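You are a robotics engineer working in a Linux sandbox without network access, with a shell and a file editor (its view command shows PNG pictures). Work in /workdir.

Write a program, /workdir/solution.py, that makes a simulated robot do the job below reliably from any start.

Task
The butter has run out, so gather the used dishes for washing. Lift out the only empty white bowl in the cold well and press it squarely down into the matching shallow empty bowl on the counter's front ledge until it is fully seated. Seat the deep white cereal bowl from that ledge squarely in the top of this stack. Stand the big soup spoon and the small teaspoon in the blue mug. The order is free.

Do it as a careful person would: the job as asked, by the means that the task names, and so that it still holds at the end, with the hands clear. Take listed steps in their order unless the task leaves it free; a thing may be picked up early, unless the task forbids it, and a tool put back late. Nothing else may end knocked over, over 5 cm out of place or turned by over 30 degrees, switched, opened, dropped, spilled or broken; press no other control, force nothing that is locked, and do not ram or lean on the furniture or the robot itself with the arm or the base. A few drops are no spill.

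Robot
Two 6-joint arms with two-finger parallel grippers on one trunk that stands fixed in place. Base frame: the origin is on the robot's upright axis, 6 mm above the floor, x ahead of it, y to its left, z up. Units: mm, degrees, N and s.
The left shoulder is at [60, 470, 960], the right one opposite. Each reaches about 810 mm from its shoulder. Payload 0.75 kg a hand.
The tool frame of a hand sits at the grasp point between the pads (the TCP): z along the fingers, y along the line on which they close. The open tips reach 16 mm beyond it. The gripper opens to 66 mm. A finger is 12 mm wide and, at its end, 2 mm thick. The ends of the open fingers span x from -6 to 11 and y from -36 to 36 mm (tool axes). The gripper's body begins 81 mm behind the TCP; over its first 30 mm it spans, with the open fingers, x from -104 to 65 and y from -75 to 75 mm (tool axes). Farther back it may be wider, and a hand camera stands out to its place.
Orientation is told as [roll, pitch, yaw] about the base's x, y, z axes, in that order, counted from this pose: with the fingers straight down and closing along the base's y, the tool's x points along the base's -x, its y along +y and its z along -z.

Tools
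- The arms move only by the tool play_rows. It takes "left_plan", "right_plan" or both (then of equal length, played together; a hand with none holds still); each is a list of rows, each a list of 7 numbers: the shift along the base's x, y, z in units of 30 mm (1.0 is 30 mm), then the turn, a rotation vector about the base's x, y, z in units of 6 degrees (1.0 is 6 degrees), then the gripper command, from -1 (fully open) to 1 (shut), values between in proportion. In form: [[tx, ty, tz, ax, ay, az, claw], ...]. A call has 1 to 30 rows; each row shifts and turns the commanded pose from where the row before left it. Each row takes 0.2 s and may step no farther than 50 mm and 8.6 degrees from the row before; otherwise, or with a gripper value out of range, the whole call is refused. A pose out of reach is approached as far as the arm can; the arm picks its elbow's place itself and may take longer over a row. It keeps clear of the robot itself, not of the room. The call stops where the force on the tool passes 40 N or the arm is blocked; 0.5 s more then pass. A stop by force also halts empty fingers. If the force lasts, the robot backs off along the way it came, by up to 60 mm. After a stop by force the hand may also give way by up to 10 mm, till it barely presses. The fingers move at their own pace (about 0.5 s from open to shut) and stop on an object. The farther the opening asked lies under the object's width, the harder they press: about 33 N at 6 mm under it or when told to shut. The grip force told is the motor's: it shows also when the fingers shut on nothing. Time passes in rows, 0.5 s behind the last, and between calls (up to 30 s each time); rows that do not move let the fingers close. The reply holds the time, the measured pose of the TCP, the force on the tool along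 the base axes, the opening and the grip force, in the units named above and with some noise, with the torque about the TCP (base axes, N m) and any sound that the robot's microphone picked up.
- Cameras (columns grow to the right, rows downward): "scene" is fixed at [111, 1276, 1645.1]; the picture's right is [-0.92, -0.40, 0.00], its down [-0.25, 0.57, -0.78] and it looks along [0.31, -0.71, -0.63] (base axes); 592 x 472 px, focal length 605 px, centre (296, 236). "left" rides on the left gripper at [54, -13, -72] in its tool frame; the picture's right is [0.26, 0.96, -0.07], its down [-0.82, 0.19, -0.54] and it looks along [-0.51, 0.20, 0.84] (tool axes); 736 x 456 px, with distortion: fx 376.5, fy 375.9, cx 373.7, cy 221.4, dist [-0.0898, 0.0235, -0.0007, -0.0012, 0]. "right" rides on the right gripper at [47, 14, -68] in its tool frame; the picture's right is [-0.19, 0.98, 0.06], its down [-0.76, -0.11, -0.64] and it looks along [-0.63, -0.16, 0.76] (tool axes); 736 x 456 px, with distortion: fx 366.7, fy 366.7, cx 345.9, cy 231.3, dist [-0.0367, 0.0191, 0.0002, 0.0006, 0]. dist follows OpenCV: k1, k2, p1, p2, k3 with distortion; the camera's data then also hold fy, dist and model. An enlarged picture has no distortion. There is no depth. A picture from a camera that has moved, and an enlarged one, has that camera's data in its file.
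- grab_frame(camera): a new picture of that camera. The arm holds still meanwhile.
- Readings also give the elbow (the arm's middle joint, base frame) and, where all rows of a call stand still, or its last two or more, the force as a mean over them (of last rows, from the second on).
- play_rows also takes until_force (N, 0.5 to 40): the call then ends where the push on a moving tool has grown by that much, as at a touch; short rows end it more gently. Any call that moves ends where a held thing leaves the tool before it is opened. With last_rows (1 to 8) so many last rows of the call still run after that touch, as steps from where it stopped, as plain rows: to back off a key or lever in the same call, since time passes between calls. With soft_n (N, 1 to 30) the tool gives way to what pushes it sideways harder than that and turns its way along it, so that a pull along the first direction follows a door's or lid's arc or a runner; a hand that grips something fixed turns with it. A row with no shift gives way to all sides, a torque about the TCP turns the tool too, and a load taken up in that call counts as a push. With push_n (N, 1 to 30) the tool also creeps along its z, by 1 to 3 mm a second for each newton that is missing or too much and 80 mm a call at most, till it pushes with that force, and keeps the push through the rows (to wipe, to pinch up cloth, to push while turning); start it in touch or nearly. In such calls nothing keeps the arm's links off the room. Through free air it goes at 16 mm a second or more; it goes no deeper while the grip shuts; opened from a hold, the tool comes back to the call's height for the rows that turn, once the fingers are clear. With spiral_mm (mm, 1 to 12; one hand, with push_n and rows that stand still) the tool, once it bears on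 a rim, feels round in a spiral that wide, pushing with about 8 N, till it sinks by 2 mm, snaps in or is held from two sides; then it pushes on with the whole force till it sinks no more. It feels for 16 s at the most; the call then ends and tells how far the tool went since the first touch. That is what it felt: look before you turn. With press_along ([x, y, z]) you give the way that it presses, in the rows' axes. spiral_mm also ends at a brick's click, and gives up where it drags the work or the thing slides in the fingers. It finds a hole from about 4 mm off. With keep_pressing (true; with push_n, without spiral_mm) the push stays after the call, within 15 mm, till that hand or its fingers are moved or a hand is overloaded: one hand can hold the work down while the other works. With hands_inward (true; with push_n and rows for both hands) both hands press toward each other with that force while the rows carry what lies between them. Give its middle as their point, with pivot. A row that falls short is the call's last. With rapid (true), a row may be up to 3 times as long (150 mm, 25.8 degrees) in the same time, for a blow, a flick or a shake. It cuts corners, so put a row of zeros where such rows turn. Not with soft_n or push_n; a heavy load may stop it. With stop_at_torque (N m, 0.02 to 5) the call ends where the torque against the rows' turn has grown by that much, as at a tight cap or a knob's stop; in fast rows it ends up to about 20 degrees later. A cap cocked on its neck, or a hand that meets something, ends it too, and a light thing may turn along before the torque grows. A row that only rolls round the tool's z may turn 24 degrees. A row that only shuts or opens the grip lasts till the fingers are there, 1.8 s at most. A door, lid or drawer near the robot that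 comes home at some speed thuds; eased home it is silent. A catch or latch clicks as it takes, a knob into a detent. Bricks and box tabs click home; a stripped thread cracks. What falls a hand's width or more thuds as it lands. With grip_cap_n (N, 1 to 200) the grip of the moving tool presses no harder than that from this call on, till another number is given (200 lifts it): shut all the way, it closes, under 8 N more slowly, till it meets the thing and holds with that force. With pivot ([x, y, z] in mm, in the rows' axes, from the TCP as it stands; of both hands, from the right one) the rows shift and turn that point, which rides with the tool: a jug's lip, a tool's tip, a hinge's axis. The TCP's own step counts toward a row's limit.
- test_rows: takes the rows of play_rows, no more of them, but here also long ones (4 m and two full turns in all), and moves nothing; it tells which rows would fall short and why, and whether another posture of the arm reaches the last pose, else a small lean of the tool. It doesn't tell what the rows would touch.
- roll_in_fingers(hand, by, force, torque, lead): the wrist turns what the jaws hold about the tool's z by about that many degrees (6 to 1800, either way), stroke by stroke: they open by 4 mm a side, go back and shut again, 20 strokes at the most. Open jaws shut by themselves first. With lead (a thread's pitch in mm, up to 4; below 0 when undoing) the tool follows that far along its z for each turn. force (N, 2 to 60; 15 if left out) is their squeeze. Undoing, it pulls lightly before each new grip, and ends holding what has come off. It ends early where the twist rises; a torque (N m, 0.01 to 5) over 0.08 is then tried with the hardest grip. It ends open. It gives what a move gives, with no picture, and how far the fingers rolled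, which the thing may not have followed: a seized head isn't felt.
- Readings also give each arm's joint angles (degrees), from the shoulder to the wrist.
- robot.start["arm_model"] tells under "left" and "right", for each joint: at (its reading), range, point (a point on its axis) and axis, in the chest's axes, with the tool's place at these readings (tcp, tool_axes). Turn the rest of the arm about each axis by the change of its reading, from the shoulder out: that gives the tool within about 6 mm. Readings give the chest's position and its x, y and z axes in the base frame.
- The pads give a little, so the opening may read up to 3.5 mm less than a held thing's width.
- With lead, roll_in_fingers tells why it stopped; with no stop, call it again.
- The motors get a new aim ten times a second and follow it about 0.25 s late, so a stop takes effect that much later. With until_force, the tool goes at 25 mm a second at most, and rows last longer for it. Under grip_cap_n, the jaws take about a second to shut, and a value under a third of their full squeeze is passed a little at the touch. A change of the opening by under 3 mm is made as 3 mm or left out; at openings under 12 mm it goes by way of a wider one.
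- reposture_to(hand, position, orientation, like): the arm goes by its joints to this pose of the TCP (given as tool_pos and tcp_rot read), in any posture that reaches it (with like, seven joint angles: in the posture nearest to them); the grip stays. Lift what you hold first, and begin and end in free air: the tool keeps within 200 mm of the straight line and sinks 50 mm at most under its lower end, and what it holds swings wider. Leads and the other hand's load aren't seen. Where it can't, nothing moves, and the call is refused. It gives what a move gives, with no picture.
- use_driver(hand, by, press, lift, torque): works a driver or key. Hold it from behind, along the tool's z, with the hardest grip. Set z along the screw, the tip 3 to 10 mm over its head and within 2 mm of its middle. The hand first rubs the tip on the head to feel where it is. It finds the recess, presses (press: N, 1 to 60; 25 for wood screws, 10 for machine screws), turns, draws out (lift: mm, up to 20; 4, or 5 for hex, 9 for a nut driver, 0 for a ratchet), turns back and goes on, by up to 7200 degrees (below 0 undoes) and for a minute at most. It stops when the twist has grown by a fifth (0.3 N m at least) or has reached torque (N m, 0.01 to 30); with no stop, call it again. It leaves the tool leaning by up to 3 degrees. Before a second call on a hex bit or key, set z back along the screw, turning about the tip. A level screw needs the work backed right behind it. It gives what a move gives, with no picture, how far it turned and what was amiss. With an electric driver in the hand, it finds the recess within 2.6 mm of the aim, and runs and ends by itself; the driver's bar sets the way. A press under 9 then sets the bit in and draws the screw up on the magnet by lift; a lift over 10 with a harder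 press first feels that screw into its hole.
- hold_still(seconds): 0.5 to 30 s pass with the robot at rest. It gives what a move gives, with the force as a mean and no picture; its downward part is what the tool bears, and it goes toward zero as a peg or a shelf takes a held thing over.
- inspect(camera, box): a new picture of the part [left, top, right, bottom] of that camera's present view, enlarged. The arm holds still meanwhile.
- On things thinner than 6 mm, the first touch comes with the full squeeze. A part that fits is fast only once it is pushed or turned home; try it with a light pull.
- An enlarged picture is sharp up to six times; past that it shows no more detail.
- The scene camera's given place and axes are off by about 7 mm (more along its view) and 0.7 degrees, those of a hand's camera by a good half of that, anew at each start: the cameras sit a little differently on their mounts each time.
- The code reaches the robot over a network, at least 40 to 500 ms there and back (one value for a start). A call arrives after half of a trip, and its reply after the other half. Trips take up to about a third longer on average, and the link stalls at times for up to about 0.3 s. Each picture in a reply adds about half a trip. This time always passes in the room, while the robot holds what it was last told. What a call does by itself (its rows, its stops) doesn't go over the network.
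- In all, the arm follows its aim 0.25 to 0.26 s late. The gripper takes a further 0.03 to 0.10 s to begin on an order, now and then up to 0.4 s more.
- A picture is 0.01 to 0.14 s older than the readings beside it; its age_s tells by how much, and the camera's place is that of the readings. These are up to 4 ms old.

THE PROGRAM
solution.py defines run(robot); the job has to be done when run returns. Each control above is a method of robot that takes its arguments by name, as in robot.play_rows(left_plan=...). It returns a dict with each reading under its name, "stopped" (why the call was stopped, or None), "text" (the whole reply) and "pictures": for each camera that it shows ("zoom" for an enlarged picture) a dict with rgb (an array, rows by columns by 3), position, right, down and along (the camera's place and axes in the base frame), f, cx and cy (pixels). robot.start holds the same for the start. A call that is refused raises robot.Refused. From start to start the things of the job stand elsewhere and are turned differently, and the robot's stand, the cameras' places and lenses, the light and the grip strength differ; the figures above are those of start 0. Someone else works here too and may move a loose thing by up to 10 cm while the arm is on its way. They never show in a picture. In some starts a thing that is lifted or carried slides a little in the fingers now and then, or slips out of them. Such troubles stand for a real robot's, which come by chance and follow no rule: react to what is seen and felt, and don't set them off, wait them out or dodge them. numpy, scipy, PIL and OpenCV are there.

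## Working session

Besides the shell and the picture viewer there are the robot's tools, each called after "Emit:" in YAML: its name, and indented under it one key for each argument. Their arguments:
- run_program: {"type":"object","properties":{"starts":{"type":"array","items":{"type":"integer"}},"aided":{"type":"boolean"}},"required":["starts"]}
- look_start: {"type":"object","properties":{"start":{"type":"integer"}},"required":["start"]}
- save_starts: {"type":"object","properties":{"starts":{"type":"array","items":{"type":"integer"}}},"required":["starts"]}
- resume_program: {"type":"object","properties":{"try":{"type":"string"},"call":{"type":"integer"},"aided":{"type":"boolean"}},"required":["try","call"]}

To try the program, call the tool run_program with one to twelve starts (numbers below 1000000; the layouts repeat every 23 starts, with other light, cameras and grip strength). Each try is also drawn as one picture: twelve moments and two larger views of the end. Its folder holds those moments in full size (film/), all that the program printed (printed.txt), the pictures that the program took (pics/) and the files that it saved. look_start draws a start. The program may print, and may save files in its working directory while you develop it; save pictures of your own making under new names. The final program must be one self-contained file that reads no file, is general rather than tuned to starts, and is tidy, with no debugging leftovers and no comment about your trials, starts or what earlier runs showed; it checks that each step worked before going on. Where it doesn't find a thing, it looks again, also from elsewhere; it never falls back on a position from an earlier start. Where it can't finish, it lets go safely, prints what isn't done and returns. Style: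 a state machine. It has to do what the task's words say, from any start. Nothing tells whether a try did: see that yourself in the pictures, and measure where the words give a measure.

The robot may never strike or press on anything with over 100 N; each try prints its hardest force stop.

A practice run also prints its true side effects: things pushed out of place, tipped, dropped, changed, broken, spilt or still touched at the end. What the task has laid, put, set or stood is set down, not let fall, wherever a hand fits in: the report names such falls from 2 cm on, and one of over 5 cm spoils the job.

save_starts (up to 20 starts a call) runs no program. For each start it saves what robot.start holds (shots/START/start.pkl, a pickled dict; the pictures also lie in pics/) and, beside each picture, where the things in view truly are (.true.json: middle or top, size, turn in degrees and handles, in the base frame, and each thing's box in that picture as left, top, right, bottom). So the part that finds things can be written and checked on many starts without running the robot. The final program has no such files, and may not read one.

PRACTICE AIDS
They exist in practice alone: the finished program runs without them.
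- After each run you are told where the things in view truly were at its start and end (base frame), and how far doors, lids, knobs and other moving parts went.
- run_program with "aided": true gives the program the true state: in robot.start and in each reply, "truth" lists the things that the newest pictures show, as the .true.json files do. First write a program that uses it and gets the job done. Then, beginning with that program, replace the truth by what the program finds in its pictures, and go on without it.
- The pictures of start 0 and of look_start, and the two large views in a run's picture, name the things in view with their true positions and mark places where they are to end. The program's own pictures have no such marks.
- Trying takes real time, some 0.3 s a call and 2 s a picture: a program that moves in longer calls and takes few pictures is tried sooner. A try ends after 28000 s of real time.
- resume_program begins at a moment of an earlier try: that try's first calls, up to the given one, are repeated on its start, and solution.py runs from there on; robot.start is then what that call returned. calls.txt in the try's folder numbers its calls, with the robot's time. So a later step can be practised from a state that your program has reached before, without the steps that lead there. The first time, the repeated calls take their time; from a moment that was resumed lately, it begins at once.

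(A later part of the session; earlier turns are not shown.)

```bash
cd /workdir && cat src/g_room.py
```

```text
# ------------------------------------------------------------------ looking round

def well_edge(pictures, middle, inward):
    """The well's near edge, where the dark ledge ends: a point on it and the way across."""
    angle, distance = bearing(inward), 130.0
    shades = [np.log(blur(picture.rgb.mean(2), 1.0) + 10) for picture in pictures]
    for angles, distances, step in ((np.arange(-45, 46, 1.5), np.arange(-70, 100, 3.0), 5.0),
                                    (np.arange(-2, 2.1, 0.25), np.arange(-6, 6.1, 0.5), 1.2)):
        ways = heading(angle + angles)[:, None, None]
        feet = middle - ways * (distance + distances)[:, None, None]
        lines = feet + np.cross(UP, ways) * np.arange(-250, 251, 10.0)[:, None]
        score, count = 0, 1
        for picture, shade in zip(pictures, shades):
            before, beyond = lines - ways * step, lines + ways * step
            seen = picture.sees(before) & picture.sees(beyond) & (((feet - picture.pose.p) * ways).sum(-1) > 0)
            rise = np.clip(picture.sample(shade, beyond) - picture.sample(shade, before), -1.5, 1.5)
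            score, count = score + (rise * seen).sum(2), count + seen.sum(2)
        best = np.unravel_index(score.argmax(), score.shape)
        if score[best] < 0.3 * count[best] + 5:
            raise Setback("the well's edge is not seen")
        angle, distance = angle + angles[best[0]], distance + distances[best[1]]
    return middle - heading(angle) * distance, heading(angle)


def mug_handle(pictures, mug):
    """The way the mug's handle points: where it is blue beside the mug in all pictures."""
    bend = np.radians(np.arange(-60, 61, 20))[:, None, None]
    points = mug.rim + AROUND * (MUG.radius + 4 + 27 * np.cos(bend)) + UP * (29 * np.sin(bend) - 42)
    blue, count = 0, 3
    for picture in pictures:
        seen = picture.without([mug.hull]).sees(points)
        blue += (np.clip(blueness(picture.sample(blur(picture.rgb, 1.0), points)), -0.05, 0.15) * seen).sum(0)
        count += seen.sum(0)
    return AROUND[gaussian_filter1d(blue / count, 2, mode="wrap").argmax()]


class Room:
    """Takes the pictures and keeps track of where things are."""

    def __init__(self, robot):
        self.robot = robot
        self.survey = Survey({side: Kinematics(robot.start, side) for side in SIDES})
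        self.arms = {side: Arm(robot, side, self.survey, self.obstacles) for side in SIDES}
        self.scene = Picture(robot.start["pictures"]["scene"], "scene")
        self.base = Dish(self.survey, "shallow bowl", SHALLOW)
        self.cereal = Dish(self.survey, "cereal bowl", DEEP)
        self.butter = Dish(self.survey, "butter bowl", SHALLOW, WELL_GUESS)
        self.mug = Dish(self.survey, "blue mug", MUG)
        self.dishes = [self.base, self.cereal, self.butter, self.mug]
        self.spoons = [Spoon("teaspoon", TEASPOON), Spoon("soup spoon", SOUP_SPOON)]
        self.stack = self.base
        self.counter, self.handle, self.others, self.calibrated = None, None, {}, []

    @property
    def known(self):
        return [dish for dish in self.dishes if dish.known]

    @property
    def on_ledge(self):
        return [dish for dish in self.known if dish.height > 0]

    def on_counter(self, point):
        return level(point) + UP * self.survey.counter

    def things(self):
        """The shapes of the loose things, by name."""
        things = {dish.name: Drum(dish.rim, dish.shape.radius) for dish in self.known}
        things.update({spoon.name: spoon.rod for spoon in self.spoons if spoon.pose})
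        if self.mug.known and self.handle is not None:
            for down in (22, 45, 66):
                root = self.mug.rim - UP * down + self.handle * (MUG.radius + 12)
                things["handle", down] = Rod(root, root + self.handle * 13, 15)
        return {**things, **self.others}

    def obstacles(self, side):
        other = next(arm for arm in self.arms.values() if arm.side != side)
        _, elbow, wrist = other.kinematics.chain(other.told_joints)
        return {**self.things(), "counter": self.counter or Drum(self.on_counter(UP), 5000),
                "other arm": Rod(elbow, wrist, 50), "other hand": Rod(wrist, other.told.apply([0, 0, -80]), 120)}

    def shoot(self, camera, box=None):
        if box:
            data = self.robot.inspect(camera=camera, box=box)["pictures"]["zoom"]
        else:
            data = self.robot.grab_frame(camera=camera)["pictures"][camera]
        arm = self.arms.get(camera)
        picture = Picture(data, camera, arm.told, arm.told_joints, arm.gap) if arm else Picture(data, camera)
        picture.pose = self.survey.camera_pose(picture)
        if camera == "scene":
            for arm in self.arms.values():
                picture.hide_balls(arm.body(arm.pose) + [0, 0, 0, 5])
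                for finger in arm.pose.apply(finger_sections(arm.gap, 4)):
                    picture.hide(np.vstack(finger))
        return picture

    def zoom(self, point, half):
        """An enlarged picture of the scene camera's, `half` to each side of a point."""
        self.scene.pose = self.survey.camera_pose(self.scene)
        reach = np.minimum(half / self.scene.pixel_size(point) / self.scene.size[1], 0.49) * self.scene.size
        middle = np.clip(self.scene.project(point), reach, self.scene.size - reach)
        return self.shoot("scene", [int(v) for v in (*(middle - reach), *(middle + reach))])

    def look(self, arm, target, distance, *angles):
        if not len(arm.load):
            arm.opening = FULL_GAP
        arm.travel(arm.view_of(target, distance, *angles))
        return self.shoot(arm.side)

    def park(self, arm):
        rest = Pose(arm.kinematics.shoulder + [240, 0, 200], FINGERS_DOWN)
        if norm(arm.pose.p - rest.p) > 25:
            arm.travel(rest, 50)

    def use(self, arm):
        """Makes an arm ready for work, with the other one out of its way."""
        for other in self.arms.values():
            if other is not arm:
                self.park(other)
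        if self.calibrated and arm not in self.calibrated:
            self.calibrate(arm)
        return arm

    def nearest_arm(self, *points):
        return min(self.arms.values(),
                   key=lambda arm: max(map(arm.distance_to, points)) - 150 * (arm in self.calibrated))

    def sweep(self, targets):
        """Yields a hand's picture of each of these places that can be viewed, and the place."""
        for target in targets:
            arm = self.nearest_arm(target)
            if arm.distance_to(target) < 850:
                yield self.look(self.use(arm), target, 330), target

    def is_free(self, rim, dish):
        return all(norm(level(rim - other.rim)) > 0.8 * (dish.shape.radius + other.shape.radius)
                   or abs(rim[2] - other.rim[2]) > 90 for other in self.known if other is not dish)

    def spot_dishes(self, picture, centre, half, dishes):
        """Searches a picture for those of the dishes whose places aren't known."""
        for dish in dishes:
            if dish.known:
                continue
            if self.stack.known and picture.camera == "scene":
                centre, half = self.stack.rim, 520
            at = self.on_counter(centre) + UP * dish.height
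            if dish is self.mug:
                fits = filter(None, [mug_in(picture, at, half)])
            elif dish.height < 0:
                fits = [fit for score, fit, empty in bowls_in(picture, [SHALLOW], at, half)
                        if empty and score > 0.25 and self.is_free(picture.onto(fit.pose.p, at[2] + 145), dish)]
            else:
                fits = [fit for score, fit, _ in bowls_in(picture, [SHALLOW, DEEP], at, half) if score > 0.42]
            for fit in fits:
                if not dish.known and self.is_free(fit.pose.p, dish):
                    dish.put(fit.pose.p, dish.height, 2 if dish is self.mug else 15)
                    dish.note(picture, fit)
        self.survey.solve()
        return all(dish.known for dish in dishes)

    def seek_dishes(self, dishes):
        """Searches for dishes with the scene camera, and then with the hands' from place to place."""
        ahead = np.array([500.0, 0, 0])
        if self.spot_dishes(self.shoot("scene"), ahead, 1000, dishes):
            return
        places = [self.on_counter(arm.kinematics.shoulder + heading(way) * far)
                  for arm in self.arms.values() for way in (-40, 0, 40) for far in (400, 600)]
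        near = self.known[0].rim if self.known else ahead
        for picture, place in self.sweep(sorted(places, key=lambda place: norm(place - near))):
            if self.spot_dishes(picture, place, 350, dishes):
                return
        raise Setback("not found: " + ", ".join(dish.name for dish in dishes if not dish.known))

    def clear_of_ledge(self, picture):
        """The picture without what the ledge hides of the well."""
        if self.counter is None:
            return picture
        tile = np.array([[0, 0], [0, 40], [-150, 0], [-150, 40]]) + [2, 0]
        axes = np.array([self.counter.inward, self.counter.along])
        return picture.without([self.counter.edge + (tile + [0, y]) @ axes for y in range(-240, 240, 40)])

    def sight(self, dish, picture, reach, rise, least):
        """How a picture shows a dish that is within `reach` of its known place, or None."""
        if dish.height < 0:
            picture = self.clear_of_ledge(picture)
        if picture.sees(rings(dish.rim, [dish.shape.radius])).mean() < least - reach / 300:
            return None
        for _, rim in ring_candidates(picture, dish.shape, dish.rim, reach, rise, 3):
            fit = fit_vessel(picture, dish.shape, upright(rim), shift=(60, 60, rise))
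            if dish is self.mug and norm(rim - dish.rim) > 45 and wall_blueness(picture, rim) < 0.03:
                continue
            if (fit and fit.seen > least and fit.support > 0.65 and self.is_free(fit.pose.p, dish)
                    and abs(fit.pose.p[2] - dish.rim[2]) < 2 * rise + 10
                    and (dish.height > 0 or roughness(picture, dish.shape, fit.pose.p) < 0.11)):
                return fit
        return None

    def observe(self, picture, dishes, reach=115.0, rise=10.0, least=0.4):
        """Learns from a picture where these dishes stand. Returns those that it shows."""
        fits = {dish: self.sight(dish, picture, reach, rise, least) for dish in dishes}
        notes = {dish: dish.note(picture, fit) for dish, fit in fits.items() if fit}
        self.survey.solve()
        for dish, sighting in notes.items():
            if norm(np.cross(self.survey.difference(sighting)[:3], unit(dish.rim - picture.pose.p))) > 5:
                self.survey.sightings = [s for s in self.survey.sightings if s is not sighting]
                dish.put(sighting.fit.pose.p, dish.height, 2)
                dish.note(picture, sighting.fit)
                self.survey.solve()
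                if dish is self.mug and self.handle is not None:
                    self.handle = mug_handle([picture], dish)
        picture.pose = self.survey.camera_pose(picture)
        return list(notes)

    def locate(self, dish, arm):
        """Finds a dish afresh: about where it was, else wherever it is. Returns the hand's picture of it."""
        for view in ((300, 0, 10, 0), (330, 0, 20, 20), (330, 0, 10, -10)):
            picture = self.look(arm, dish.rim, *view)
            if dish in self.observe(picture, self.known):
                return picture
            if not self.observe(self.zoom(dish.rim, 220), [dish], 160):
                dish.known = False
                self.seek_dishes([dish])
        raise Setback(f"the {dish.name} is not seen clearly")

    def stands_still(self, dish, picture):
        """Whether a picture shows enough of a dish's outline just where it is known to be."""
        fit = fit_vessel(self.clear_of_ledge(picture) if dish.height < 0 else picture,
                         dish.shape, upright(dish.rim), 7, (2, 2, 0.5), 0.3)
        return bool(fit) and fit.support > 0.6 and norm(fit.pose.p - dish.rim) < 6

    def calibrate(self, arm):
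        """Looks at the ledge from several sides, which shows the errors of the arm's readings."""
        dishes = sorted(self.on_ledge, key=lambda dish: abs(arm.distance_to(dish.rim) - 450))
        dishes = dishes[:1] + [dish for dish in dishes[1:] if arm.distance_to(dish.rim) < 750]
        pictures, sightings = [], 0
        for k, view in enumerate(((330, 0, 15, 0), (300, 65, 0, 20), (270, 110, 30, 0),
                                  (280, -10, -5, -22), (270, -75, 25, -10), (250, 0, 35, 15))):
            with contextlib.suppress(Setback):
                pictures.append(self.look(arm, dishes[k % len(dishes)].rim, *view))
                sightings += len(self.observe(pictures[-1], self.on_ledge, 115, 30 if sightings < 4 else 10))
        if sightings < 3:
            raise Setback(f"the {arm.side} camera doesn't see the dishes")
        for picture in pictures:
            picture.pose = self.survey.camera_pose(picture)
        self.calibrated.append(arm)
        return pictures

    def tell_bowls_apart(self):
        """Of the two bowls on the ledge, the one with the higher rim is the cereal bowl."""
        if self.base.height > self.cereal.height:
            bowls, rims = (self.base, self.cereal), (self.cereal.rim, self.base.rim)
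            self.survey.sightings = [s for s in self.survey.sightings if s.size not in [b.name for b in bowls]]
            for bowl, rim in zip(bowls, rims):
                bowl.put(rim, bowl.shape.height, 15)
            for bowl in bowls:
                self.observe(self.zoom(bowl.rim, 120), [bowl], 40, 25)
            return True
        return False

    def map_out(self):
        """Finds the dishes, the well's edge and the mug's handle."""
        self.seek_dishes(self.dishes)
        for dish in self.dishes:
            self.observe(self.zoom(dish.rim, dish.shape.radius + 45), [dish], 60, 25)
        self.tell_bowls_apart()
        pictures = self.calibrate(self.use(self.nearest_arm(self.butter.rim)))
        if self.tell_bowls_apart():
            for picture in pictures:
                self.observe(picture, [self.base, self.cereal])
        for dish in self.on_ledge:
            dish.stand_on_counter()
        self.survey.solve()
        for picture in pictures:
            picture.pose = self.survey.camera_pose(picture)
        self.counter = Counter(*well_edge([p.without([dish.hull for dish in self.on_ledge]) for p in pictures],
                                          self.on_counter(self.butter.rim),
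                                          self.butter.rim - (self.base.rim + self.cereal.rim) / 2))
        self.handle = mug_handle(pictures, self.mug)

    def spot_food(self, picture):
        """Notes the filled bowls round the butter bowl, and the trays at its foot."""
        rim = self.butter.rim
        self.others["food"] = Drum(rim - UP * 10, 1000)
        picture = self.clear_of_ledge(picture).without([dish.hull for dish in self.known])
        for k, (score, other) in enumerate(ring_candidates(picture, SHALLOW, rim, 230, 2, 3)):
            if score > 0.2 and norm(other - rim) > 1.9 * SHALLOW.radius:
                self.others["heaped bowl", k] = Drum(other + UP * 35, SHALLOW.radius)

    def held_bowl(self, arm, shape, held):
        """How the scene camera shows a bowl to sit in a hand, or None; it also finds the stack again."""
        guess = arm.pose.times(held)
        picture = self.zoom((guess.p + self.stack.rim) / 2, 170)
        fit = fit_tilted(picture.without([dish.hull for dish in self.on_ledge]), shape, guess, arm.pose.p, (1, 1, 1))
        hull = (fit.pose if fit else guess).apply(shape.skin * 1.05)
        seen = self.observe(picture.without([hull]), [self.stack], least=0.25)
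        return (arm.pose.inverse().times(fit.pose) if fit else None), bool(seen)

    def add_to_stack(self, bowl):
        bowl.shape = bowl.shape.nested_in(self.stack.shape)
        bowl.put(self.stack.rim, bowl.shape.height, 2)
        self.stack.known, self.stack = False, bowl

    def top_of_stack(self, arm):
        """The pose of the stack's top bowl, from the far half of its rim, where no other rim is beside it."""
        bowl = self.stack
        for by_hand in (False, True):
            picture = self.look(arm, bowl.rim, 300, 0, 40) if by_hand else self.zoom(bowl.rim, 130)
            self.observe(picture, [bowl])
            near = bowl.hull[bowl.shape.skin @ unit(level(picture.pose.p - bowl.rim)) > 10]
            fit = fit_tilted(picture.without([near]), bowl.shape, upright(bowl.rim), bowl.rim + UP * 25, (10, 10, 3))
            if fit and fit.seen > 0.4:
                return fit.pose
        self.locate(bowl, arm)
        raise Setback(f"it can't be seen how the {bowl.name} sits")

    def spot_spoons(self, picture, centre, half, spoons, least=0.38):
        """Searches a picture for these spoons lying on the counter. Returns those that it shows."""
        others = [spoon for spoon in self.spoons if spoon.pose and spoon not in spoons]
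        picture = picture.without([thing.hull for thing in self.on_ledge + others])
        rated = [(fit.quality - 0.05 * sum(norm(fit.pose.p - place) < 15 for place in spoon.missed_at), fit.pose, spoon)
                 for spoon in spoons
                 for fit in spoons_in(picture, spoon.shape, self.on_counter(centre), half, self.counter.bears)]
        found = []
        for quality, pose, spoon in sorted(rated, key=lambda entry: -entry[0]):
            if quality > least and spoon not in found and all(other.rod.distance(pose.p) > 5 for other in found):
                spoon.pose, spoon.in_mug = pose, False
                found.append(spoon)
        return found

    def seek_spoons(self, spoons):
        """Searches along the ledge, from the mug outward, with the scene camera and then with the hands'."""
        counter = self.counter
        middle = self.on_counter(self.mug.rim - counter.inward * counter.beyond_edge(self.mug.rim))
        away = counter.along * np.sign((self.mug.rim - self.stack.rim) @ counter.along)
        axes = np.array([away, -counter.inward * counter.LEDGE_DEPTH])
        zooms = ((self.zoom(place, 190), place) for place in middle + [(-20, 0.6), (220, 0.5)] @ axes)
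        places = middle + [(280, 0.7), (60, 0.75), (190, 0.3), (-100, 0.75), (0, 0.2), (420, 0.4), (200, -0.2),
                           (-300, 0.7), (-250, 0.2), (-520, 0.5)] @ axes
        for picture, place in itertools.chain(zooms, self.sweep(places)):
            self.observe(picture, self.on_ledge)
            self.spot_spoons(picture, place, 180, [spoon for spoon in spoons if not spoon.pose])
            if all(spoon.pose for spoon in spoons):
                return

    def sight_in_mug(self, spoon, picture):
        """Whether a picture shows a spoon's handle sticking out of the mug; notes which way it leans."""
        others = [other.hull for other in self.spoons if other.pose and other is not spoon]
        picture = picture.without([self.mug.hull, *others])
        aside, way = level(spoon.pose.apply(spoon.shape.tip) - self.mug.rim), level(spoon.pose.R[:, 0])
        fits = [fit_spoon(picture, spoon.shape, pose) for slid in (0, 10)
                for pose in standing_poses(spoon.shape, self.mug, aside + unit(way) * slid, -8, AROUND[::2])]
        fit = max(fits, key=lambda fit: fit.handle - angle_between(level(fit.pose.R[:, 0]), way) / 900)
        if fit.handle > 0.45:
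            spoon.pose = fit.pose
        return fit.handle > 0.45

    def sight_handle(self, spoon, picture):
        """Corrects a spoon's place sideways from a close picture. Returns whether its handle is there."""
        fit = max((fit_spoon(picture, spoon.shape, spoon.pose.shifted(spoon.pose.R[:, 1] * aside))
                   for aside in (-10, -5, 0, 5, 10)), key=lambda fit: fit.handle)
        if fit.handle < 0.3:
            return False
        point = spoon.shape.handle_point(HANDLE_SHARE * spoon.shape.length)
        spoon.pose = spoon.pose.shifted(spoon.pose.R[:, 1] * spoon.pose.local(fit.pose.apply(point))[1])
        return True
```

```bash
cd /workdir && cat src/d_spoons.py src/h_plans.py
```

```text
# ------------------------------------------------------------------ spoons in pictures

class SpoonShape:
    """A spoon lying on the counter: x runs from its handle's end to its tip, z up from the counter."""

    def __init__(self, length, head, widths, heights, head_heights):
        self.length, self.head = length, head
        end, neck = -length / 2, length / 2 - 2 * head[0]
        shares = np.array([0, 0.15, 0.35, 0.6, 0.85, 1])
        self.width = PchipInterpolator(end + shares * (neck - end), widths)
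        self.height = PchipInterpolator(end + shares * (neck - end), heights)
        x = np.linspace(end + widths[0] / 2, neck - 4, 36)
        edge = np.column_stack([x, self.width(x) / 2, self.height(x)])
        oval = heading(np.linspace(155, -155, 48)) * [*head, 0]
        oval[:, 2] = np.interp(oval[:, 0], [-head[0], head[0]], head_heights)
        butt = heading(np.linspace(-110, -250, 8)) * widths[0] / 2 + edge[0] * [1, 0, 1]
        self.outline = np.vstack([edge, oval + [neck + head[0], 0, 0], edge[::-1] * [1, -1, 1], butt])
        self.normals = unit(np.cross(UP, np.roll(self.outline, -1, 0) - np.roll(self.outline, 1, 0)))
        self.parts = np.split(np.arange(120), [36, 84])
        self.beyond = np.array([np.linspace([end - 8, y, 1], [end - 45, y, 1], 12)
                                for y in np.array([-0.6, -0.5, 0, 0.5, 0.6]) * widths[0]])
        self.tip = np.array([length / 2, 0, head_heights[1]])

    def handle_point(self, from_end):
        x = from_end - self.length / 2
        return np.array([x, 0, self.height(x)])


SOUP_SPOON = SpoonShape(177, (24, 23), (11, 11.7, 10, 7, 5.3, 7), (1.5, 1.6, 5, 11, 16, 13.5), (13, 13.7))
TEASPOON = SpoonShape(140, (23.5, 14), (9, 9, 8, 6, 4, 4), (1.5, 1.2, 3.5, 8.5, 12.8, 12), (9.5, 11))

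# `quality` rates the edges all round the outline, `handle` those in view along both sides of the handle.
SpoonFit = namedtuple("SpoonFit", "pose quality handle")


def spoon_candidates(picture, shape, centre, half, allowed, count):
    """Likely poses of a spoon lying at the height of centre, where `allowed` says it can be."""
    step, lift = 1.5, UP * 8
    grid = plane_grid(centre + lift, half + shape.length / 2, step)
    usable = allowed(grid) & picture.sees(grid) & (np.abs(grid - centre).max(2) <= half)
    if not usable.any():
        return []
    margin = int(shape.length / 2 / step)
    window = tuple(slice(max(k.min() - margin, 0), k.max() + margin) for k in np.nonzero(usable))
    grid, usable = grid[window], usable[window]
    field = blur(edge_field(picture, grid, 0.08), 0.8)
    sight = picture.pose.p - grid[usable].mean(0)
    best, best_yaw = np.zeros(usable.shape, np.float32), np.zeros(usable.shape)
    for yaw in np.arange(0, 360, 3.0):
        R = turn([0, 0, yaw])
        points = shape.outline @ R.T - lift
        cells = (points - sight * points[:, 2:] / sight[2]) / step
        scores = [match_outline(field, cells[part], shape.normals[part] @ R.T) for part in shape.parts]
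        score = (np.mean(scores, 0) + np.min(scores, 0)) / 2 * usable
        best_yaw[score > best] = yaw
        best = np.maximum(best, score)
    return [Pose(grid[cell] - lift, turn([0, 0, best_yaw[cell]])) for cell in peaks(best, 21, count)]


def edge_ratings(picture, pose, points, normals):
    """How clean an edge there is across each normal, from -1 to 1, and which of the points are seen."""
    points, normals = pose.apply(points), normals @ pose.R.T
    span, seen = max(picture.pixel_size(pose.p), 0.8), picture.sees(points)

    def energy(direction, out=0):
        before, after = (picture.sample(picture.soft, points + out * normals + direction * s) for s in (-span, span))
        return ((after - before) ** 2).mean(-1)

    across, lengthwise = energy(normals), 3 * energy(np.cross(normals, pose.R[:, 2]))
    return seen * (across - lengthwise) / (across + lengthwise + energy(normals, 3 * span + 1.5) + 0.03), seen


def fit_spoon(picture, shape, pose):
    """Slides and turns a spoon in its own plane onto the edges, and rates how well it fits."""
    pixel = picture.pixel_size(pose.p)
    for reach in (4, 3, 2, 1.5, 1.5):
        reach = max(reach, 1.5 * pixel)
        offsets, strength, seen = edge_offsets(picture, pose.apply(shape.outline),
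                                               shape.normals @ pose.R.T, reach, pixel)
        slopes = np.column_stack([shape.normals[:, :2],
                                  np.radians(np.cross(shape.outline, shape.normals)[:, 2])])
        change = np.zeros(3)
        for scale in np.geomspace(reach, reach / 3, 4):
            weight = (seen & (strength > 0.05)) / (1 + ((offsets - slopes @ change) / scale) ** 2) ** 2
            change = np.linalg.solve(slopes.T * weight @ slopes + np.eye(3), slopes.T * weight @ offsets)
        pose = pose.times(Pose(np.array([*change[:2], 0]), turn([0, 0, change[2]])))
    edge, seen = edge_ratings(picture, pose, shape.outline, shape.normals)
    parts = [edge[part].sum() / max(seen[part].sum(), 0.8 * len(part)) for part in shape.parts]
    handle = min(edge[part].sum() / max(seen[part].sum(), 14) for part in shape.parts[::2])
    runs_on = edge_ratings(picture, pose, shape.beyond, np.array([0, 1, 0]))[0].mean(1).max()
    return SpoonFit(pose, (np.mean(parts) + min(parts)) / 2 - 0.4 * max(runs_on, 0), handle)


def spoons_in(picture, shape, centre, half, allowed):
    fits = [fit_spoon(picture, shape, pose)
            for pose in spoon_candidates(picture, shape, centre, half, allowed, 10)]
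    return sorted(fits, key=lambda fit: -fit.quality)


# ------------------------------------------------------------------ choosing grasps

BITE = 19.0  # how far the fingertips reach past a bowl's rim
RIM_GAP, HANDLE_GAP = 40.0, 34.0
HANDLE_SHARE = 0.29  # where a spoon is pinched, as a share of its length from the handle's end
MUG_DEPTH, MUG_BORE = 88.0, 35.0
OVER_MUG = MUG_DEPTH + 22

# `pose` is the tool's; `held` is the thing's pose in the tool frame once the fingers have squared it up.
Grasp = namedtuple("Grasp", "score clearance pose held")


def rim_pinch(dish, flip, azimuth, steeper, pitch, skew):
    """The tool's pose to pinch a bowl's wall, and how it then holds the bowl.

    The pads are `steeper` than the wall and `skew` to the rim, and the fingers are pitched in their plane.
    """
    out, around = heading(azimuth), heading(azimuth + 90)
    wall = turn(around * dish.shape.slant)
    closing = flip * wall @ out
    fingers = turn(closing * pitch) @ wall @ -UP
    square = np.column_stack([np.cross(closing, fingers), closing, fingers])
    R = turn(wall @ UP * skew) @ turn(-around * steeper) @ square
    lip, past = out * (dish.shape.radius - 2), BITE / np.cos(np.radians(pitch)) ** 0.5 - TIP
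    return Pose(dish.rim + lip + R[:, 2] * past, R), Pose(lip + fingers * past, square).inverse()


def bowl_grasp(arm, dish):
    """The best way for this arm to pinch a bowl: clear of things, and as square to the wall as can be."""
    obstacles = arm.obstacles(arm.side)

    def rated(flip, angles):
        pose, held = rim_pinch(dish, flip, *angles)
        slack = arm.slack(pose)
        if slack < 0.5:
            return Grasp(-1000 - arm.distance_to(pose.apply([0, 0, -200])), -1000, pose, held)
        clearance = arm.clearance([pose, arm.raised(pose, 50)], obstacles, RIM_GAP, [dish.name, "food"]).min()
        score = 30 * np.tanh(clearance / 16) + min(clearance, 0) + min(slack, 12) / 4
        return Grasp(score - np.abs(angles) @ [0, 0.25, 0.1, 0.2], clearance, pose, held)

    seeds = [(flip, np.array(angles, float)) for flip, *angles in itertools.product(
        (1, -1), range(0, 360, 15), (0, 25), range(-45, 46, 15), (0,))]
    seeds.sort(key=lambda seed: -rated(*seed).score)
    chance, results = np.random.default_rng(0), []
    for flip, angles in seeds[:5]:
        best = rated(flip, angles)
        for spread in np.geomspace(9, 1, 220):
            tried = np.clip(angles + chance.normal(0, spread, 4), [-720, -10, -50, -25], [720, 45, 50, 25])
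            grasp = rated(flip, tried)
            if grasp.score > best.score:
                best, angles = grasp, tried
        results.append(best)
    return max(results, key=lambda grasp: grasp.score)


def handiest(arm, held, places, above, touching, least=3.0):
    """Of these poses for a held thing, the best to come down to from `above` higher, with its score."""
    obstacles, best = arm.obstacles(arm.side), (-np.inf, None)
    for place in places:
        pose = place.times(held.inverse())
        way = [pose.shifted(UP * by) for by in (0, above / 2, above)]
        slack = arm.slack(*way)
        clearance = arm.clearance(way, obstacles, 20, touching).min() if slack > least else 0
        score = min(clearance, 30) + min(slack, 25) - np.abs(arm.joints_at(pose) - arm.told_joints).max() / 15
        if clearance > 4 and score > best[0]:
            best = (score, place)
    return best


def placing_pose(arm, held, places, above, touching):
    place = handiest(arm, held, places, above, touching)[1]
    if not place:
        raise Setback(f"the {arm.side} arm has no room there")
    return place


def all_round(point):
    return [Pose(point, turn([0, 0, yaw])) for yaw in range(0, 360, 10)]


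def handle_pinch(shape, flip, pitch, roll=0.0, share=HANDLE_SHARE):
    """The tool's pose in a lying spoon's frame: tips on the counter, fingers pitched towards the head."""
    fingers, closing = turn([roll, 0, 0]) @ turn([0, -pitch, 0]) @ -UP, turn([roll, 0, 0]) @ [0, flip, 0]
    R = np.column_stack([np.cross(closing, fingers), closing, fingers])
    heel = [FINGER[0, 2] if flip * pitch > 0 else FINGER[0, 1], 0, TIP]
    return Pose(np.array([(share - 0.5) * shape.length, 0, 0]) - R @ heel, R)


def standing_poses(shape, mug, aside=np.zeros(3), gap=6.0, ways=AROUND[::4]):
    """Poses of a spoon on the mug's floor, `aside` from its middle, with its back `gap` from the rim."""
    poses = []
    for way in ways:
        lean = np.degrees(np.arctan2(MUG_BORE - gap - aside @ way - shape.tip[2], MUG_DEPTH))
        R = turn([0, 0, bearing(-way)]) @ turn([0, 90 - lean, 0])
        poses.append(Pose(mug.rim - UP * MUG_DEPTH + aside - R @ shape.tip, R))
    return poses


def standing_pinches(arm, shape, mug):
    """The pinches with which an arm can stand a spoon in the mug, each with its merit."""
    pinches = []
    for flip, pitch in itertools.product((1, -1), (34, 28, 20, 10, 1)):
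        pinch = handle_pinch(shape, flip, pitch)
        score, place = handiest(arm, pinch.inverse(), standing_poses(shape, mug), OVER_MUG, [mug.name], 13)
        if place:
            pinches.append((pinch, score / 2 - abs(pitch - 26) / 3))
    return pinches


def shifting_pinches(shape):
    """The pinches that are good enough to lay a spoon elsewhere, each with its merit."""
    return [(handle_pinch(shape, flip, pitch, roll, share), -abs(roll) / 2 - abs(pitch) / 8)
            for flip, pitch, roll, share in itertools.product(
                (1, -1), range(-39, 42, 10), (0, -10, 10, -20, 20), (0.55, 0.42, 0.3))]


def spoon_grasp(arm, pose, pinches, obstacles, least):
    """The best of these pinches for a spoon lying in this pose that keeps `least` from things, or None."""
    grasps = []
    for pinch, merit in pinches:
        tool = pose.times(pinch)
        slack = arm.slack(tool)
        if slack > 4:
            clearance = arm.clearance([tool, arm.raised(tool, 45)], obstacles, HANDLE_GAP, ["counter"]).min()
            if clearance > least:
                grasps.append(Grasp(merit + min(clearance, 30) + min(slack, 12), clearance, tool, pinch.inverse()))
    return max(grasps, key=lambda grasp: grasp.score, default=None)


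def free_spots(room, spoon):
    """Yields poses in which a spoon would lie clear of all else on the ledge, the nearest first."""
    things = [thing for name, thing in room.things().items() if name != spoon.name]
    spots = [Pose(point, turn([0, 0, yaw]) @ spoon.pose.R) for yaw in range(-150, 181, 30)
             for point in plane_grid(room.on_counter(room.mug.rim), 320, 40).reshape(-1, 3)]
    for spot in sorted(spots, key=lambda s: norm(s.p - spoon.pose.p) + angle_between(s.R[:, 0], spoon.pose.R[:, 0])):
        outline = spot.apply(spoon.shape.outline[::4])
        depth = -room.counter.beyond_edge(outline)
        if (30 < depth.min() and depth.max() < room.counter.LEDGE_DEPTH - 30
                and all(thing.distance(outline).min() > 30 for thing in things)):
            yield spot


def spoon_plan(room, spoon, arms):
    """Which of these arms takes a spoon and how, and where it lays it if it can't go to the mug at once."""
    obstacles = {arm: {name: thing for name, thing in room.obstacles(side).items() if name != spoon.name}
                 for side, arm in room.arms.items()}
    pinches = {arm: standing_pinches(arm, spoon.shape, room.mug) for arm in obstacles}

    def ranked(grasps):
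        return sorted(((arm, grasp) for arm, grasp in zip(arms, grasps) if grasp),
                      key=lambda pair: -pair[1].score - 12 * (pair[0] in room.calibrated))

    for arm, grasp in ranked(spoon_grasp(arm, spoon.pose, pinches[arm], obstacles[arm], 12) for arm in arms):
        return arm, grasp, None
    rough = shifting_pinches(spoon.shape)
    for arm, grasp in ranked(spoon_grasp(arm, spoon.pose, rough, obstacles[arm], 2) for arm in arms):
        for spot in free_spots(room, spoon):
            if (spoon_grasp(arm, spot, [(grasp.held.inverse(), 0)], obstacles[arm], 15)
                    and any(all(spoon_grasp(taker, spot.shifted(off), pinches[taker], obstacles[taker], 15)
                                for off in 15 * AROUND[::30]) for taker in {arm, *room.calibrated})):
                return arm, grasp, spot
    raise Setback(f"the {spoon.name} can't be taken where it lies")
```

```bash
cd /workdir && cat src/i_job.py src/z_dev.py; cat dev/lib.py dev/t20.py dev/show.py dev/ed.py
```

```text
# ------------------------------------------------------------------ the job

class Job:
    """The state machine. Each state is a method that returns the next one."""

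    MOST_SETBACKS = 6

    def __init__(self, robot):
        self.room = room = Room(robot)
        self.troubles = (Setback, robot.Refused)
        self.todo = {room: self.look_round, room.butter: self.find_bowl, room.cereal: self.find_bowl,
                     **{spoon: self.find_spoon for spoon in room.spoons}}
        self.setbacks = dict.fromkeys(self.todo, 0)
        self.item = self.arm = self.grasp = self.held = self.place = None

    def run(self):
        state = self.choose
        while state:
            try:
                state = state()
            except self.troubles as trouble:
                print(f"Setback: {trouble}")
                state = self.recover

    def choose(self):
        for item, state in self.todo.items():
            waits_for = [self.room] + [self.room.butter] * (item is self.room.cereal)
            if (self.setbacks[item] < self.MOST_SETBACKS
                    and not any(other in self.todo for other in waits_for if other is not item)):
                self.item = item
                return state
        return self.finish

    def done(self):
        del self.todo[self.item]
        return self.choose

    def look_round(self):
        self.room.map_out()
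        return self.done

    def find_bowl(self):
        room, bowl = self.room, self.item
        self.arm = arm = room.use(room.nearest_arm(bowl.rim, room.stack.rim))
        picture = room.locate(bowl, arm)
        if bowl.height < 0:
            room.spot_food(picture)
        self.grasp = bowl_grasp(arm, bowl)
        if self.grasp.clearance < -5:
            raise Setback(f"the {bowl.name} can't be reached")
        return self.take_bowl

    def take_bowl(self):
        room, arm, bowl, grasp = self.room, self.arm, self.item, self.grasp
        arm.opening = RIM_GAP
        arm.travel(arm.raised(grasp.pose, 150), 20)
        if not arm.lower(grasp.pose, (110, 75, 45)):
            raise Setback(f"the way down to the {bowl.name} is blocked")
        if not (room.stands_still(bowl, room.shoot(arm.side)) or room.stands_still(bowl, room.zoom(bowl.rim, 130))):
            raise Setback(f"the {bowl.name} is not where it was")
        if not arm.lower(grasp.pose, (20, 6, 0)):
            raise Setback(f"the fingers don't get over the {bowl.name}'s rim")
        self.held = grasp.held.shifted(arm.pose.local(grasp.pose.p) * [1, 0, 1])
        arm.grip(0)
        arm.load, bowl.known = self.held.apply(bowl.shape.skin), False
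        arm.lift((25, 60, 120, 190) if bowl.height < 0 else (25, 50))
        return self.carry_bowl

    def carry_bowl(self):
        room, arm, bowl = self.room, self.arm, self.item
        for _ in range(4):
            seat = room.stack.rim + UP * bowl.shape.nesting
            self.place = placing_pose(arm, self.held, all_round(seat), 80, [room.stack.name, "counter"])
            tool = self.place.times(self.held.inverse())
            arm.travel(tool.shifted(UP * 80), 20)
            arm.lower(tool, (60,))
            held, seen = room.held_bowl(arm, bowl.shape, self.held)
            if held:
                self.held, arm.load = held, held.apply(bowl.shape.skin)
            if norm(level(room.stack.rim - seat)) < 15:
                return self.nest_bowl
        raise Setback(f"the {room.stack.name} doesn't stand still")

    def nest_bowl(self):
        room, arm, bowl = self.room, self.arm, self.item
        seat = room.stack.rim + UP * bowl.shape.nesting
        tool = Pose(seat, self.place.R).times(self.held.inverse()).shifted(UP * max(16 - bowl.shape.nesting, 1))
        if not arm.lower(tool, (45, 30, 18, 10)):
            raise Setback(f"the {bowl.name} doesn't go into the stack")
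        arm.lower(tool, (4, 0))
        room.add_to_stack(bowl)
        self.todo[bowl] = self.square_bowl
        arm.let_go(14, 50)
        arm.lift((50,))
        return self.square_bowl

    def square_bowl(self):
        """Presses the high side of a bowl that sits askew."""
        room = self.room
        for _ in range(4):
            pose = room.top_of_stack(self.arm)
            if angle_between(pose.R[:, 2], UP) < 3.5:
                return self.press_bowl
            high = unit(np.cross(np.cross(pose.R[:, 2], UP), pose.R[:, 2]))
            self.press_on(pose.p + high * (room.stack.shape.radius - 3), 6)
        raise Setback(f"the {self.item.name} stays askew")

    def press_bowl(self):
        room, bowl = self.room, self.item
        floor = bowl.rim - UP * bowl.shape.depth
        if abs(self.press_on(floor, 18) - floor[2]) > 8:
            raise Setback(f"the {bowl.name} is not felt at the depth of its seat")
        if angle_between(room.top_of_stack(self.arm).R[:, 2], UP) > 3.5:
            raise Setback(f"the {bowl.name} sits askew")
        return self.done

    def press_on(self, point, force):
        """Presses on a point of the stack with shut fingers. Returns the height at which they bore on it."""
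        room, arm = self.room, self.arm
        tips = Pose(np.array([2.5, 0, TIP]), FINGERS_DOWN)
        lean = arm.raised(Pose(point, turn([0, 0, arm.bearing_to(point)]) @ FINGERS_DOWN), 110).R
        lean = turn(np.degrees(np.cross(-UP, lean[:, 2])) * 1.3)
        places = [Pose(point, lean @ place.R) for place in all_round(point)]
        tool = placing_pose(arm, tips, places, 60, [room.stack.name, "counter"]).times(tips.inverse())
        clear = room.stack.rim[2] - point[2] + 45
        arm.opening = 0
        arm.travel(arm.raised(tool, clear), 20)
        arm.lower(tool, (25, 12))
        arm.press(force, 3)
        height = arm.pose.times(tips).p[2]
        arm.lift((30, clear))
        return height

    def find_spoon(self):
        room, spoon = self.room, self.item
        if not spoon.pose:
            room.seek_spoons(room.spoons)
        if not spoon.pose:
            raise Setback(f"the {spoon.name} is not found")
        self.arm = arm = room.use(spoon_plan(room, spoon, list(room.arms.values()))[0])
        picture = room.look(arm, spoon.pose.p, 290)
        room.observe(picture, room.on_ledge)
        if not (room.spot_spoons(picture, spoon.pose.p, 25, [spoon], 0.3)
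                or room.spot_spoons(picture, spoon.pose.p, 130, [spoon])):
            spoon.missed_at.append(spoon.pose.p)
            spoon.pose = None
            raise Setback(f"the {spoon.name} is not where it was")
        _, self.grasp, self.place = spoon_plan(room, spoon, [arm])
        return self.take_spoon

    def take_spoon(self):
        room, arm, spoon, self.held = self.room, self.arm, self.item, self.grasp.held
        arm.opening = HANDLE_GAP
        arm.travel(arm.raised(self.grasp.pose, 110), 20)
        if not arm.lower(self.grasp.pose, (75, 45)):
            raise Setback(f"the way down to the {spoon.name} is blocked")
        if not room.sight_handle(spoon, room.shoot(arm.side)):
            raise Setback(f"the {spoon.name} is not where it was")
        arm.lower(spoon.pose.times(self.held.inverse()), (25, 12, 6))
        arm.press(3, 1.6)
        arm.grip(0)
        arm.load, spoon.pose = self.held.apply(spoon.shape.outline[::3]), None
        arm.lift((20, 45))
        return self.shift_spoon if self.place else self.carry_spoon

    def shift_spoon(self):
        self.set_down(self.place.times(self.held.inverse()))
        self.item.pose = self.place
        self.setbacks[self.item] += 0.5
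        return self.choose

    def set_down(self, tool):
        arm = self.arm
        arm.travel(arm.raised(tool, 45), 20)
        arm.lower(tool, (25, 12, 6))
        arm.press(3, 1.6)
        arm.let_go(arm.gap + 16, 40)

    def carry_spoon(self):
        room, arm, spoon, mug = self.room, self.arm, self.item, self.room.mug
        inside = [other for other in room.spoons if other.in_mug]
        aside = sum((8 * unit(level(other.pose.R[:, 0])) for other in inside), np.zeros(3))
        touching = [mug.name, "counter", *(other.name for other in inside)]
        for _ in range(4):
            rim = mug.rim
            self.place = placing_pose(arm, self.held, standing_poses(spoon.shape, mug, aside), OVER_MUG, touching)
            tool = self.place.times(self.held.inverse())
            arm.travel(arm.raised(tool, OVER_MUG + 20), 20)
            arm.lower(tool, (OVER_MUG,))
            room.observe(room.zoom(rim + UP * 40, 170), [mug])
            self.place = self.place.shifted(mug.rim - rim)
            if norm(mug.rim - rim) < 10:
                return self.stand_spoon
        raise Setback("the mug doesn't stand still")

    def stand_spoon(self):
        arm, spoon = self.arm, self.item
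        tool = self.place.times(self.held.inverse())
        if not arm.lower(tool, (MUG_DEPTH + 8, 75, 50, 25, 12)):
            raise Setback(f"the {spoon.name} doesn't go into the mug")
        arm.lower(tool, (4, 0))
        spoon.pose, spoon.in_mug = self.place, True
        self.todo[spoon] = self.check_spoon
        arm.let_go(arm.gap + 16, 60)
        arm.lift((50,))
        return self.check_spoon

    def check_spoon(self):
        """Makes sure that a spoon stands in the mug, and looks for it on the ledge if that isn't seen."""
        room, arm, spoon = self.room, self.arm, self.item
        for spin in (0, 60, -60):
            side = bearing(-spoon.pose.R[:, 0]) - arm.bearing_to(room.mug.rim)
            view = (spoon.pose.apply(spoon.shape.handle_point(45)), 270, spin, *(30 * heading(side + spin)[:2]))
            for picture in (room.look(arm, *view), room.zoom(room.mug.rim, 120)):
                room.observe(picture, [room.mug])
                if room.sight_in_mug(spoon, picture):
                    return self.done
        pose, spoon.pose = spoon.pose, None
        room.seek_spoons([spoon])
        if spoon.pose:
            self.todo[spoon] = self.find_spoon
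        else:
            spoon.pose = pose
            self.setbacks[spoon] += 2
        raise Setback(f"the {spoon.name} is not seen in the mug")

    def recover(self):
        """Puts back what is still held and gets the hand clear."""
        self.setbacks[self.item] += 1
        arm = self.arm
        if arm:
            with contextlib.suppress(*self.troubles):
                if len(arm.load):
                    self.set_down(self.grasp.pose)
            with contextlib.suppress(*self.troubles):
                arm.load = NO_LOAD
                while arm.pose.p[2] < self.room.survey.counter + 120 and arm.lift((50,)) > 10:
                    pass
        return self.choose

    def finish(self):
        for arm in self.room.arms.values():
            with contextlib.suppress(*self.troubles):
                self.room.park(arm)
        left = [item.name for item in self.todo if item is not self.room]
        print("Not done: " + ", ".join(left) if left else "All done.")


def run(robot):
    Job(robot).run()


import pickle, time, traceback
np.set_printoptions(precision=1, suppress=True, linewidth=220)
def log(*a):
    with open('log.txt','a') as f: print(*a,file=f)
TN={'shallow bowl':'spare bowl','blue mug':'mug'}
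class Dev: T={}; fresh={}; calls=0; job=None; n=0; t=0
def note_truth(r):
    Dev.fresh={}
    for t in r.get('truth') or []:
        if 'centre' in t and 'size' in t:
            if t['name']=='mug' and t['size'][2]!=95: continue
            if t['name']=='mug' and 'spare bowl' in Dev.T and norm(np.subtract(t['centre'],Dev.T['spare bowl']['centre']))>480: continue
            old=Dev.T.get(t['name']); Dev.T[t['name']]=Dev.fresh[t['name']]=t
            if old and t['name'] in ('mug','spare bowl','butter bowl','cereal bowl','teaspoon','soup spoon') and (norm(np.subtract(t['centre'],old['centre']))>1.9 or abs(t['tilt']-old['tilt'])>1):
                log('  TRUE',t['name'],t['centre'],'moved',np.subtract(t['centre'],old['centre']),'yaw',t['yaw'],'tilt',t['tilt'],'z',t['foot_top_z'])
def rim_of(n):
    t=Dev.T[n]; f=np.array([*t['centre'][:2],t['foot_top_z'][1]])
    if n=='mug': f-=18.4*heading(t['yaw'])
    return f
class Spy:
    def __init__(s,robot): s.r=robot; s.start=robot.start; s.Refused=robot.Refused; note_truth(robot.start); note_truth(robot.start)
    def __getattr__(s,k):
        def f(**kw):
            r=getattr(s.r,k)(**kw); Dev.calls+=1; Dev.t=r.get('time',Dev.t)
            if r.get('pictures'): note_truth(r)
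            for l in r.get('text','').split('\n'):
                if 'sound' in l or 'heard' in l: log('  SOUND',l[:200])
            return r
        return f
_play=Arm.play
def play(self,poses,rest=0,**o):
    r='SLIP'
    try:
        r=_play(self,poses,rest,**o); return r
    finally: log('     play',Dev.calls,self.side[0],len(poses),o or '','at',self.pose.p,'err',(self.pose.p-poses[-1].p) if len(poses) else '',turn_vector(self.pose.R@poses[-1].R.T) if len(poses) else '','F',self.force,'gap',self.gap,r or '')
Arm.play=play
def wrap(cls,name,after):
    f=getattr(cls,name)
    def g(self,*a,**k):
        r=f(self,*a,**k); after(self,r,*a); return r
    setattr(cls,name,g)
def keep(pic,tag,**extra):
    d=dict(pic.__dict__); d.update(pose=tuple(pic.pose),told=tuple(pic.told),tool=pic.tool and tuple(pic.tool),rgb=pic.rgb.astype(np.uint8),tone=None,soft=None,free=pic.free.astype(np.uint8))
    j=Dev.job; room=j.room
    pickle.dump(dict(pic=d,T=dict(Dev.T),tool=j.arm and tuple(j.arm.pose),held=j.held and tuple(j.held),item=getattr(j.item,'name',''),rims={x.name:x.rim for x in room.known},counter=room.counter and tuple(room.counter),handle=room.handle,spoons={s.name:(tuple(s.pose),s.in_mug) for s in room.spoons if s.pose},**extra),open(f'k{Dev.calls:03d}_{tag}.pkl','wb'))
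def held_err(tag):
    j=Dev.job; n=getattr(j.item,'name','')
    if n in Dev.fresh and j.arm and len(j.arm.load):
        P=j.arm.pose.times(j.held); t=Dev.fresh[n]; c=P.apply([0,0,t['size'][2]/2*(1 if 'spoon' in n else -1)])
        log('  HELD',tag,n,'err',c-t['centre'],'in tool',(c-t['centre'])@j.arm.pose.R,'tilt',round(angle_between(P.R[:,2],UP),1),t['tilt'])
def shot(self,pic,*a): keep(pic,Dev.state+'_'+pic.camera[0]); held_err('pic')
wrap(Room,'shoot',shot)
wrap(Room,'sight',lambda s,f,dish,pic,*a: f and log('    sight',pic.camera,dish.name,f'{f.support:.2f} {f.seen:.2f}',f.pose.p-dish.rim,turn_vector(f.pose.R)[:2]))
wrap(Room,'stands_still',lambda s,r,dish,pic: log('  still',pic.camera,r))
wrap(Room,'spot_food',lambda s,r,pic: log('  food',[(d.top-s.butter.rim)@np.array([s.counter.inward,s.counter.along]).T for d in s.others.values()],'wall',round(s.counter.beyond_edge(s.butter.rim))))
def spoon_err(sp):
    if sp.name not in Dev.T or not sp.pose: return ''
    t=Dev.T[sp.name]; return f"{sp.name} err {-sp.pose.local(t['centre'])+[0,0,t['size'][2]/2]} yaw {(bearing(sp.pose.R[:,0])-t['yaw']+180)%360-180:.1f}"
wrap(Room,'spot_spoons',lambda s,r,*a: log('  spoons',*[spoon_err(x) or x.name for x in r]))
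wrap(Room,'sight_handle',lambda s,r,sp,pic: log('  handle',r,spoon_err(sp)))
_si=spoons_in
def spoons_in(*a):
    r=_si(*a); log('    quality',a[1].length,[round(float(f.quality),2) for f in r[:3]]); return r
wrap(Room,'sight_in_mug',lambda s,r,sp,pic: log('  in mug',pic.camera,r,spoon_err(sp)))
wrap(Room,'held_bowl',lambda s,r,arm,sh,held: log('  held_bowl',r[0] and (r[0].p-held.p,round(angle_between(r[0].R[:,2],held.R[:,2]),1)),'stack seen',r[1]))
wrap(Room,'top_of_stack',lambda s,r,arm: log('  top tilt',np.degrees(r.R[:2,2]),'true',Dev.T.get(s.stack.name,{}).get('tilt')))
wrap(Job,'press_on',lambda s,r,p,f: log('  pressed',f,'at',round(r-p[2],1)))
def report(room):
    log('  ERR',*[f'{d.name[:4]}{d.place[1]} {d.rim-rim_of(TN.get(d.name,d.name))}' for d in room.known if TN.get(d.name,d.name) in Dev.T],'counter',round(room.survey.counter,1))
def state_logger(name):
    f=getattr(Job,name)
    def g(self):
        Dev.state=name; log('STATE',name,getattr(self.item,'name',''),'call',Dev.calls,'t',Dev.t,'cpu',round(time.process_time()))
        try: r=f(self)
        except Exception as e:
            log('SETBACK',repr(e)); raise
        if name in ('look_round','find_bowl','find_spoon','carry_bowl','carry_spoon'): report(self.room); held_err('end')
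        if name.startswith('find') and self.grasp:
            g_=self.grasp; log('  GRASP',self.arm.side,f'{g_.score:.0f} clear {g_.clearance:.0f}',g_.pose.p,'fingers',g_.held.R[2],'q',self.arm.joints_at(g_.pose),'turns',turn_vector(g_.pose.times(g_.held).R)[:2],'relay',self.place.p if name=='find_spoon' and self.place else None)
        return r
    setattr(Job,name,g)
for n in list(vars(Job)):
    if n.endswith(('_bowl','_spoon','_round')) or n in ('recover','finish'): state_logger(n)
def run(robot):
    Dev.job=Job(Spy(robot))
    if SKIP_BOWLS: del Dev.job.todo[Dev.job.room.butter],Dev.job.todo[Dev.job.room.cereal]
    Dev.job.run()
SKIP_BOWLS=False
import glob
src=''.join(open(f).read() for f in sorted(glob.glob('/workdir/src/[a-y]_*.py')))
open('/workdir/dev/_sol.py','w').write(src)
from _sol import *
from util import *
from mont import mont
np.set_printoptions(precision=2,suppress=True,linewidth=200)
def rim_of(T,n):
    t=T[n]; f=np.array([*t['centre'][:2],t['foot_top_z'][1]])
    if n=='mug': f[:2]-=18.4*np.array([np.cos(np.radians(t['yaw'])),np.sin(np.radians(t['yaw']))])
    return f
def draw(im,pic,P,col=(0,255,0)):
    for u in pic.project(P).reshape(-1,2):
        x,y=np.rint(np.clip(u,-9,9999)).astype(int)
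        if 0<=x<im.shape[1] and 0<=y<im.shape[0]: im[y,x]=col
def bright(pic,g=.6): return (255*(pic.rgb/255)**g).astype(np.uint8)
def scatter(x,y,title='',w=270,h=200):
    im=np.full((h,w,3),255,np.uint8); x=np.array(x); y=np.array(y)
    X=lambda v:int(10+(w-20)*(v-x.min())/(np.ptp(x)+1e-9)); Y=lambda v:int(h-10-(h-34)*(v-y.min())/(np.ptp(y)+1e-9))
    cv2.line(im,(X(0),0),(X(0),h),(200,200,200)); cv2.line(im,(0,Y(0)),(w,Y(0)),(200,200,200)); cv2.rectangle(im,(0,0),(w-1,h-1),(0,0,0))
    col=cv2.applyColorMap(np.linspace(0,255,len(x)).astype(np.uint8)[None],cv2.COLORMAP_JET)[0][:,::-1]
    for a,b,c in zip(x,y,col): cv2.circle(im,(X(a),Y(b)),2,tuple(int(v*.8) for v in c),-1)
    cv2.putText(im,f'{title} x{x.min():.2f}..{x.max():.2f} y{y.min():.2f}..{y.max():.2f}',(3,12),0,.38,(0,0,0)); return im
def kept(f):
    k=pickle.load(open(f,'rb')); d=k['pic']; p=Picture.__new__(Picture); p.__dict__=d
    p.pose=Pose(*d['pose']); p.told=Pose(*d['told']); p.tool=d['tool'] and Pose(*d['tool']); p.rgb=d['rgb'].astype(np.float32); p.tone=np.sqrt(p.rgb+4); p.soft=blur(p.tone,.7); p.free=d['free'].astype(np.float32)
    return p,k
def shade(p,g=.6):
    im=bright(p,g); im[p.free<.5,0]//=2; return im
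def thick(im,pic,P,col=(0,255,0),r=1):
    for u in pic.project(P).reshape(-1,2): cv2.circle(im,np.rint(np.clip(u,-9,9999)).astype(int).tolist(),r,col,-1)
SH={'teaspoon':TEASPOON,'soup spoon':SOUP_SPOON}
from fake import *
def room_of(s,f):
    st,T=load(s); p,k=kept(f); room=Room(FakeRobot(st)); room.counter=Counter(*k['counter']); room.handle=k['handle']; room.survey.value['counter'][0]=room.counter.edge[2]
    for d in room.dishes:
        if d.name in k['rims']: d.put(k['rims'][d.name],k['rims'][d.name][2]-room.survey.counter,1)
    for sp in room.spoons:
        if sp.name in k['spoons']: sp.pose,sp.in_mug=Pose(*k['spoons'][sp.name][0]),k['spoons'][sp.name][1]
    return room
if __name__=='__main__':
    room=room_of(19,'../runs/010_start19/k064_check_spoon_l.pkl'); a=room.arms['left']; sp=room.spoons[1]
    pinch=handle_pinch(sp.shape,1,28); O=room.obstacles('left')
    for P in standing_poses(sp.shape,room.mug):
        t=P.times(pinch); way=[t.shifted(UP*b) for b in (0,55,110)]
        print(round(a.slack(*way)),{n:round(a.clearance(way,{n:o},20,[room.mug.name]).min()) for n,o in O.items() if a.clearance(way,{n:o},20,[room.mug.name]).min()<30})
    print([m for _,m in standing_pinches(a,sp.shape,room.mug)])
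from lib import *
import sys
ims=[]
for f in sys.argv[3:]:
    p,k=kept(f); im=shade(p)
    for n,(P,_) in k['spoons'].items(): thick(im,p,Pose(*P).apply(SH[n].outline[::2]))
    if k['held'] and k['item'] in SH and k['item'] not in k['spoons'] and 'carry' in f: thick(im,p,Pose(*k['tool']).times(Pose(*k['held'])).apply(SH[k['item']].outline[::3]),(255,0,255))
    cv2.putText(im,f.split('runs/')[-1][:-4],(4,16),0,.6,(255,255,0),2); ims.append(im)
mont(ims,'/workdir/view/a.png',int(sys.argv[1]),int(sys.argv[2]))

def sub(p,a,b,n=1):
    p='/workdir/src/'+p; s=open(p).read(); assert a in s,(p,a); open(p,'w').write(s.replace(a,b) if n==0 else s.replace(a,b,n))
def between(p,a,b,new):
    p='/workdir/src/'+p; s=open(p).read(); i=s.index(a); j=s.index(b,i) if b else len(s); open(p,'w').write(s[:i]+new+s[j:])
```

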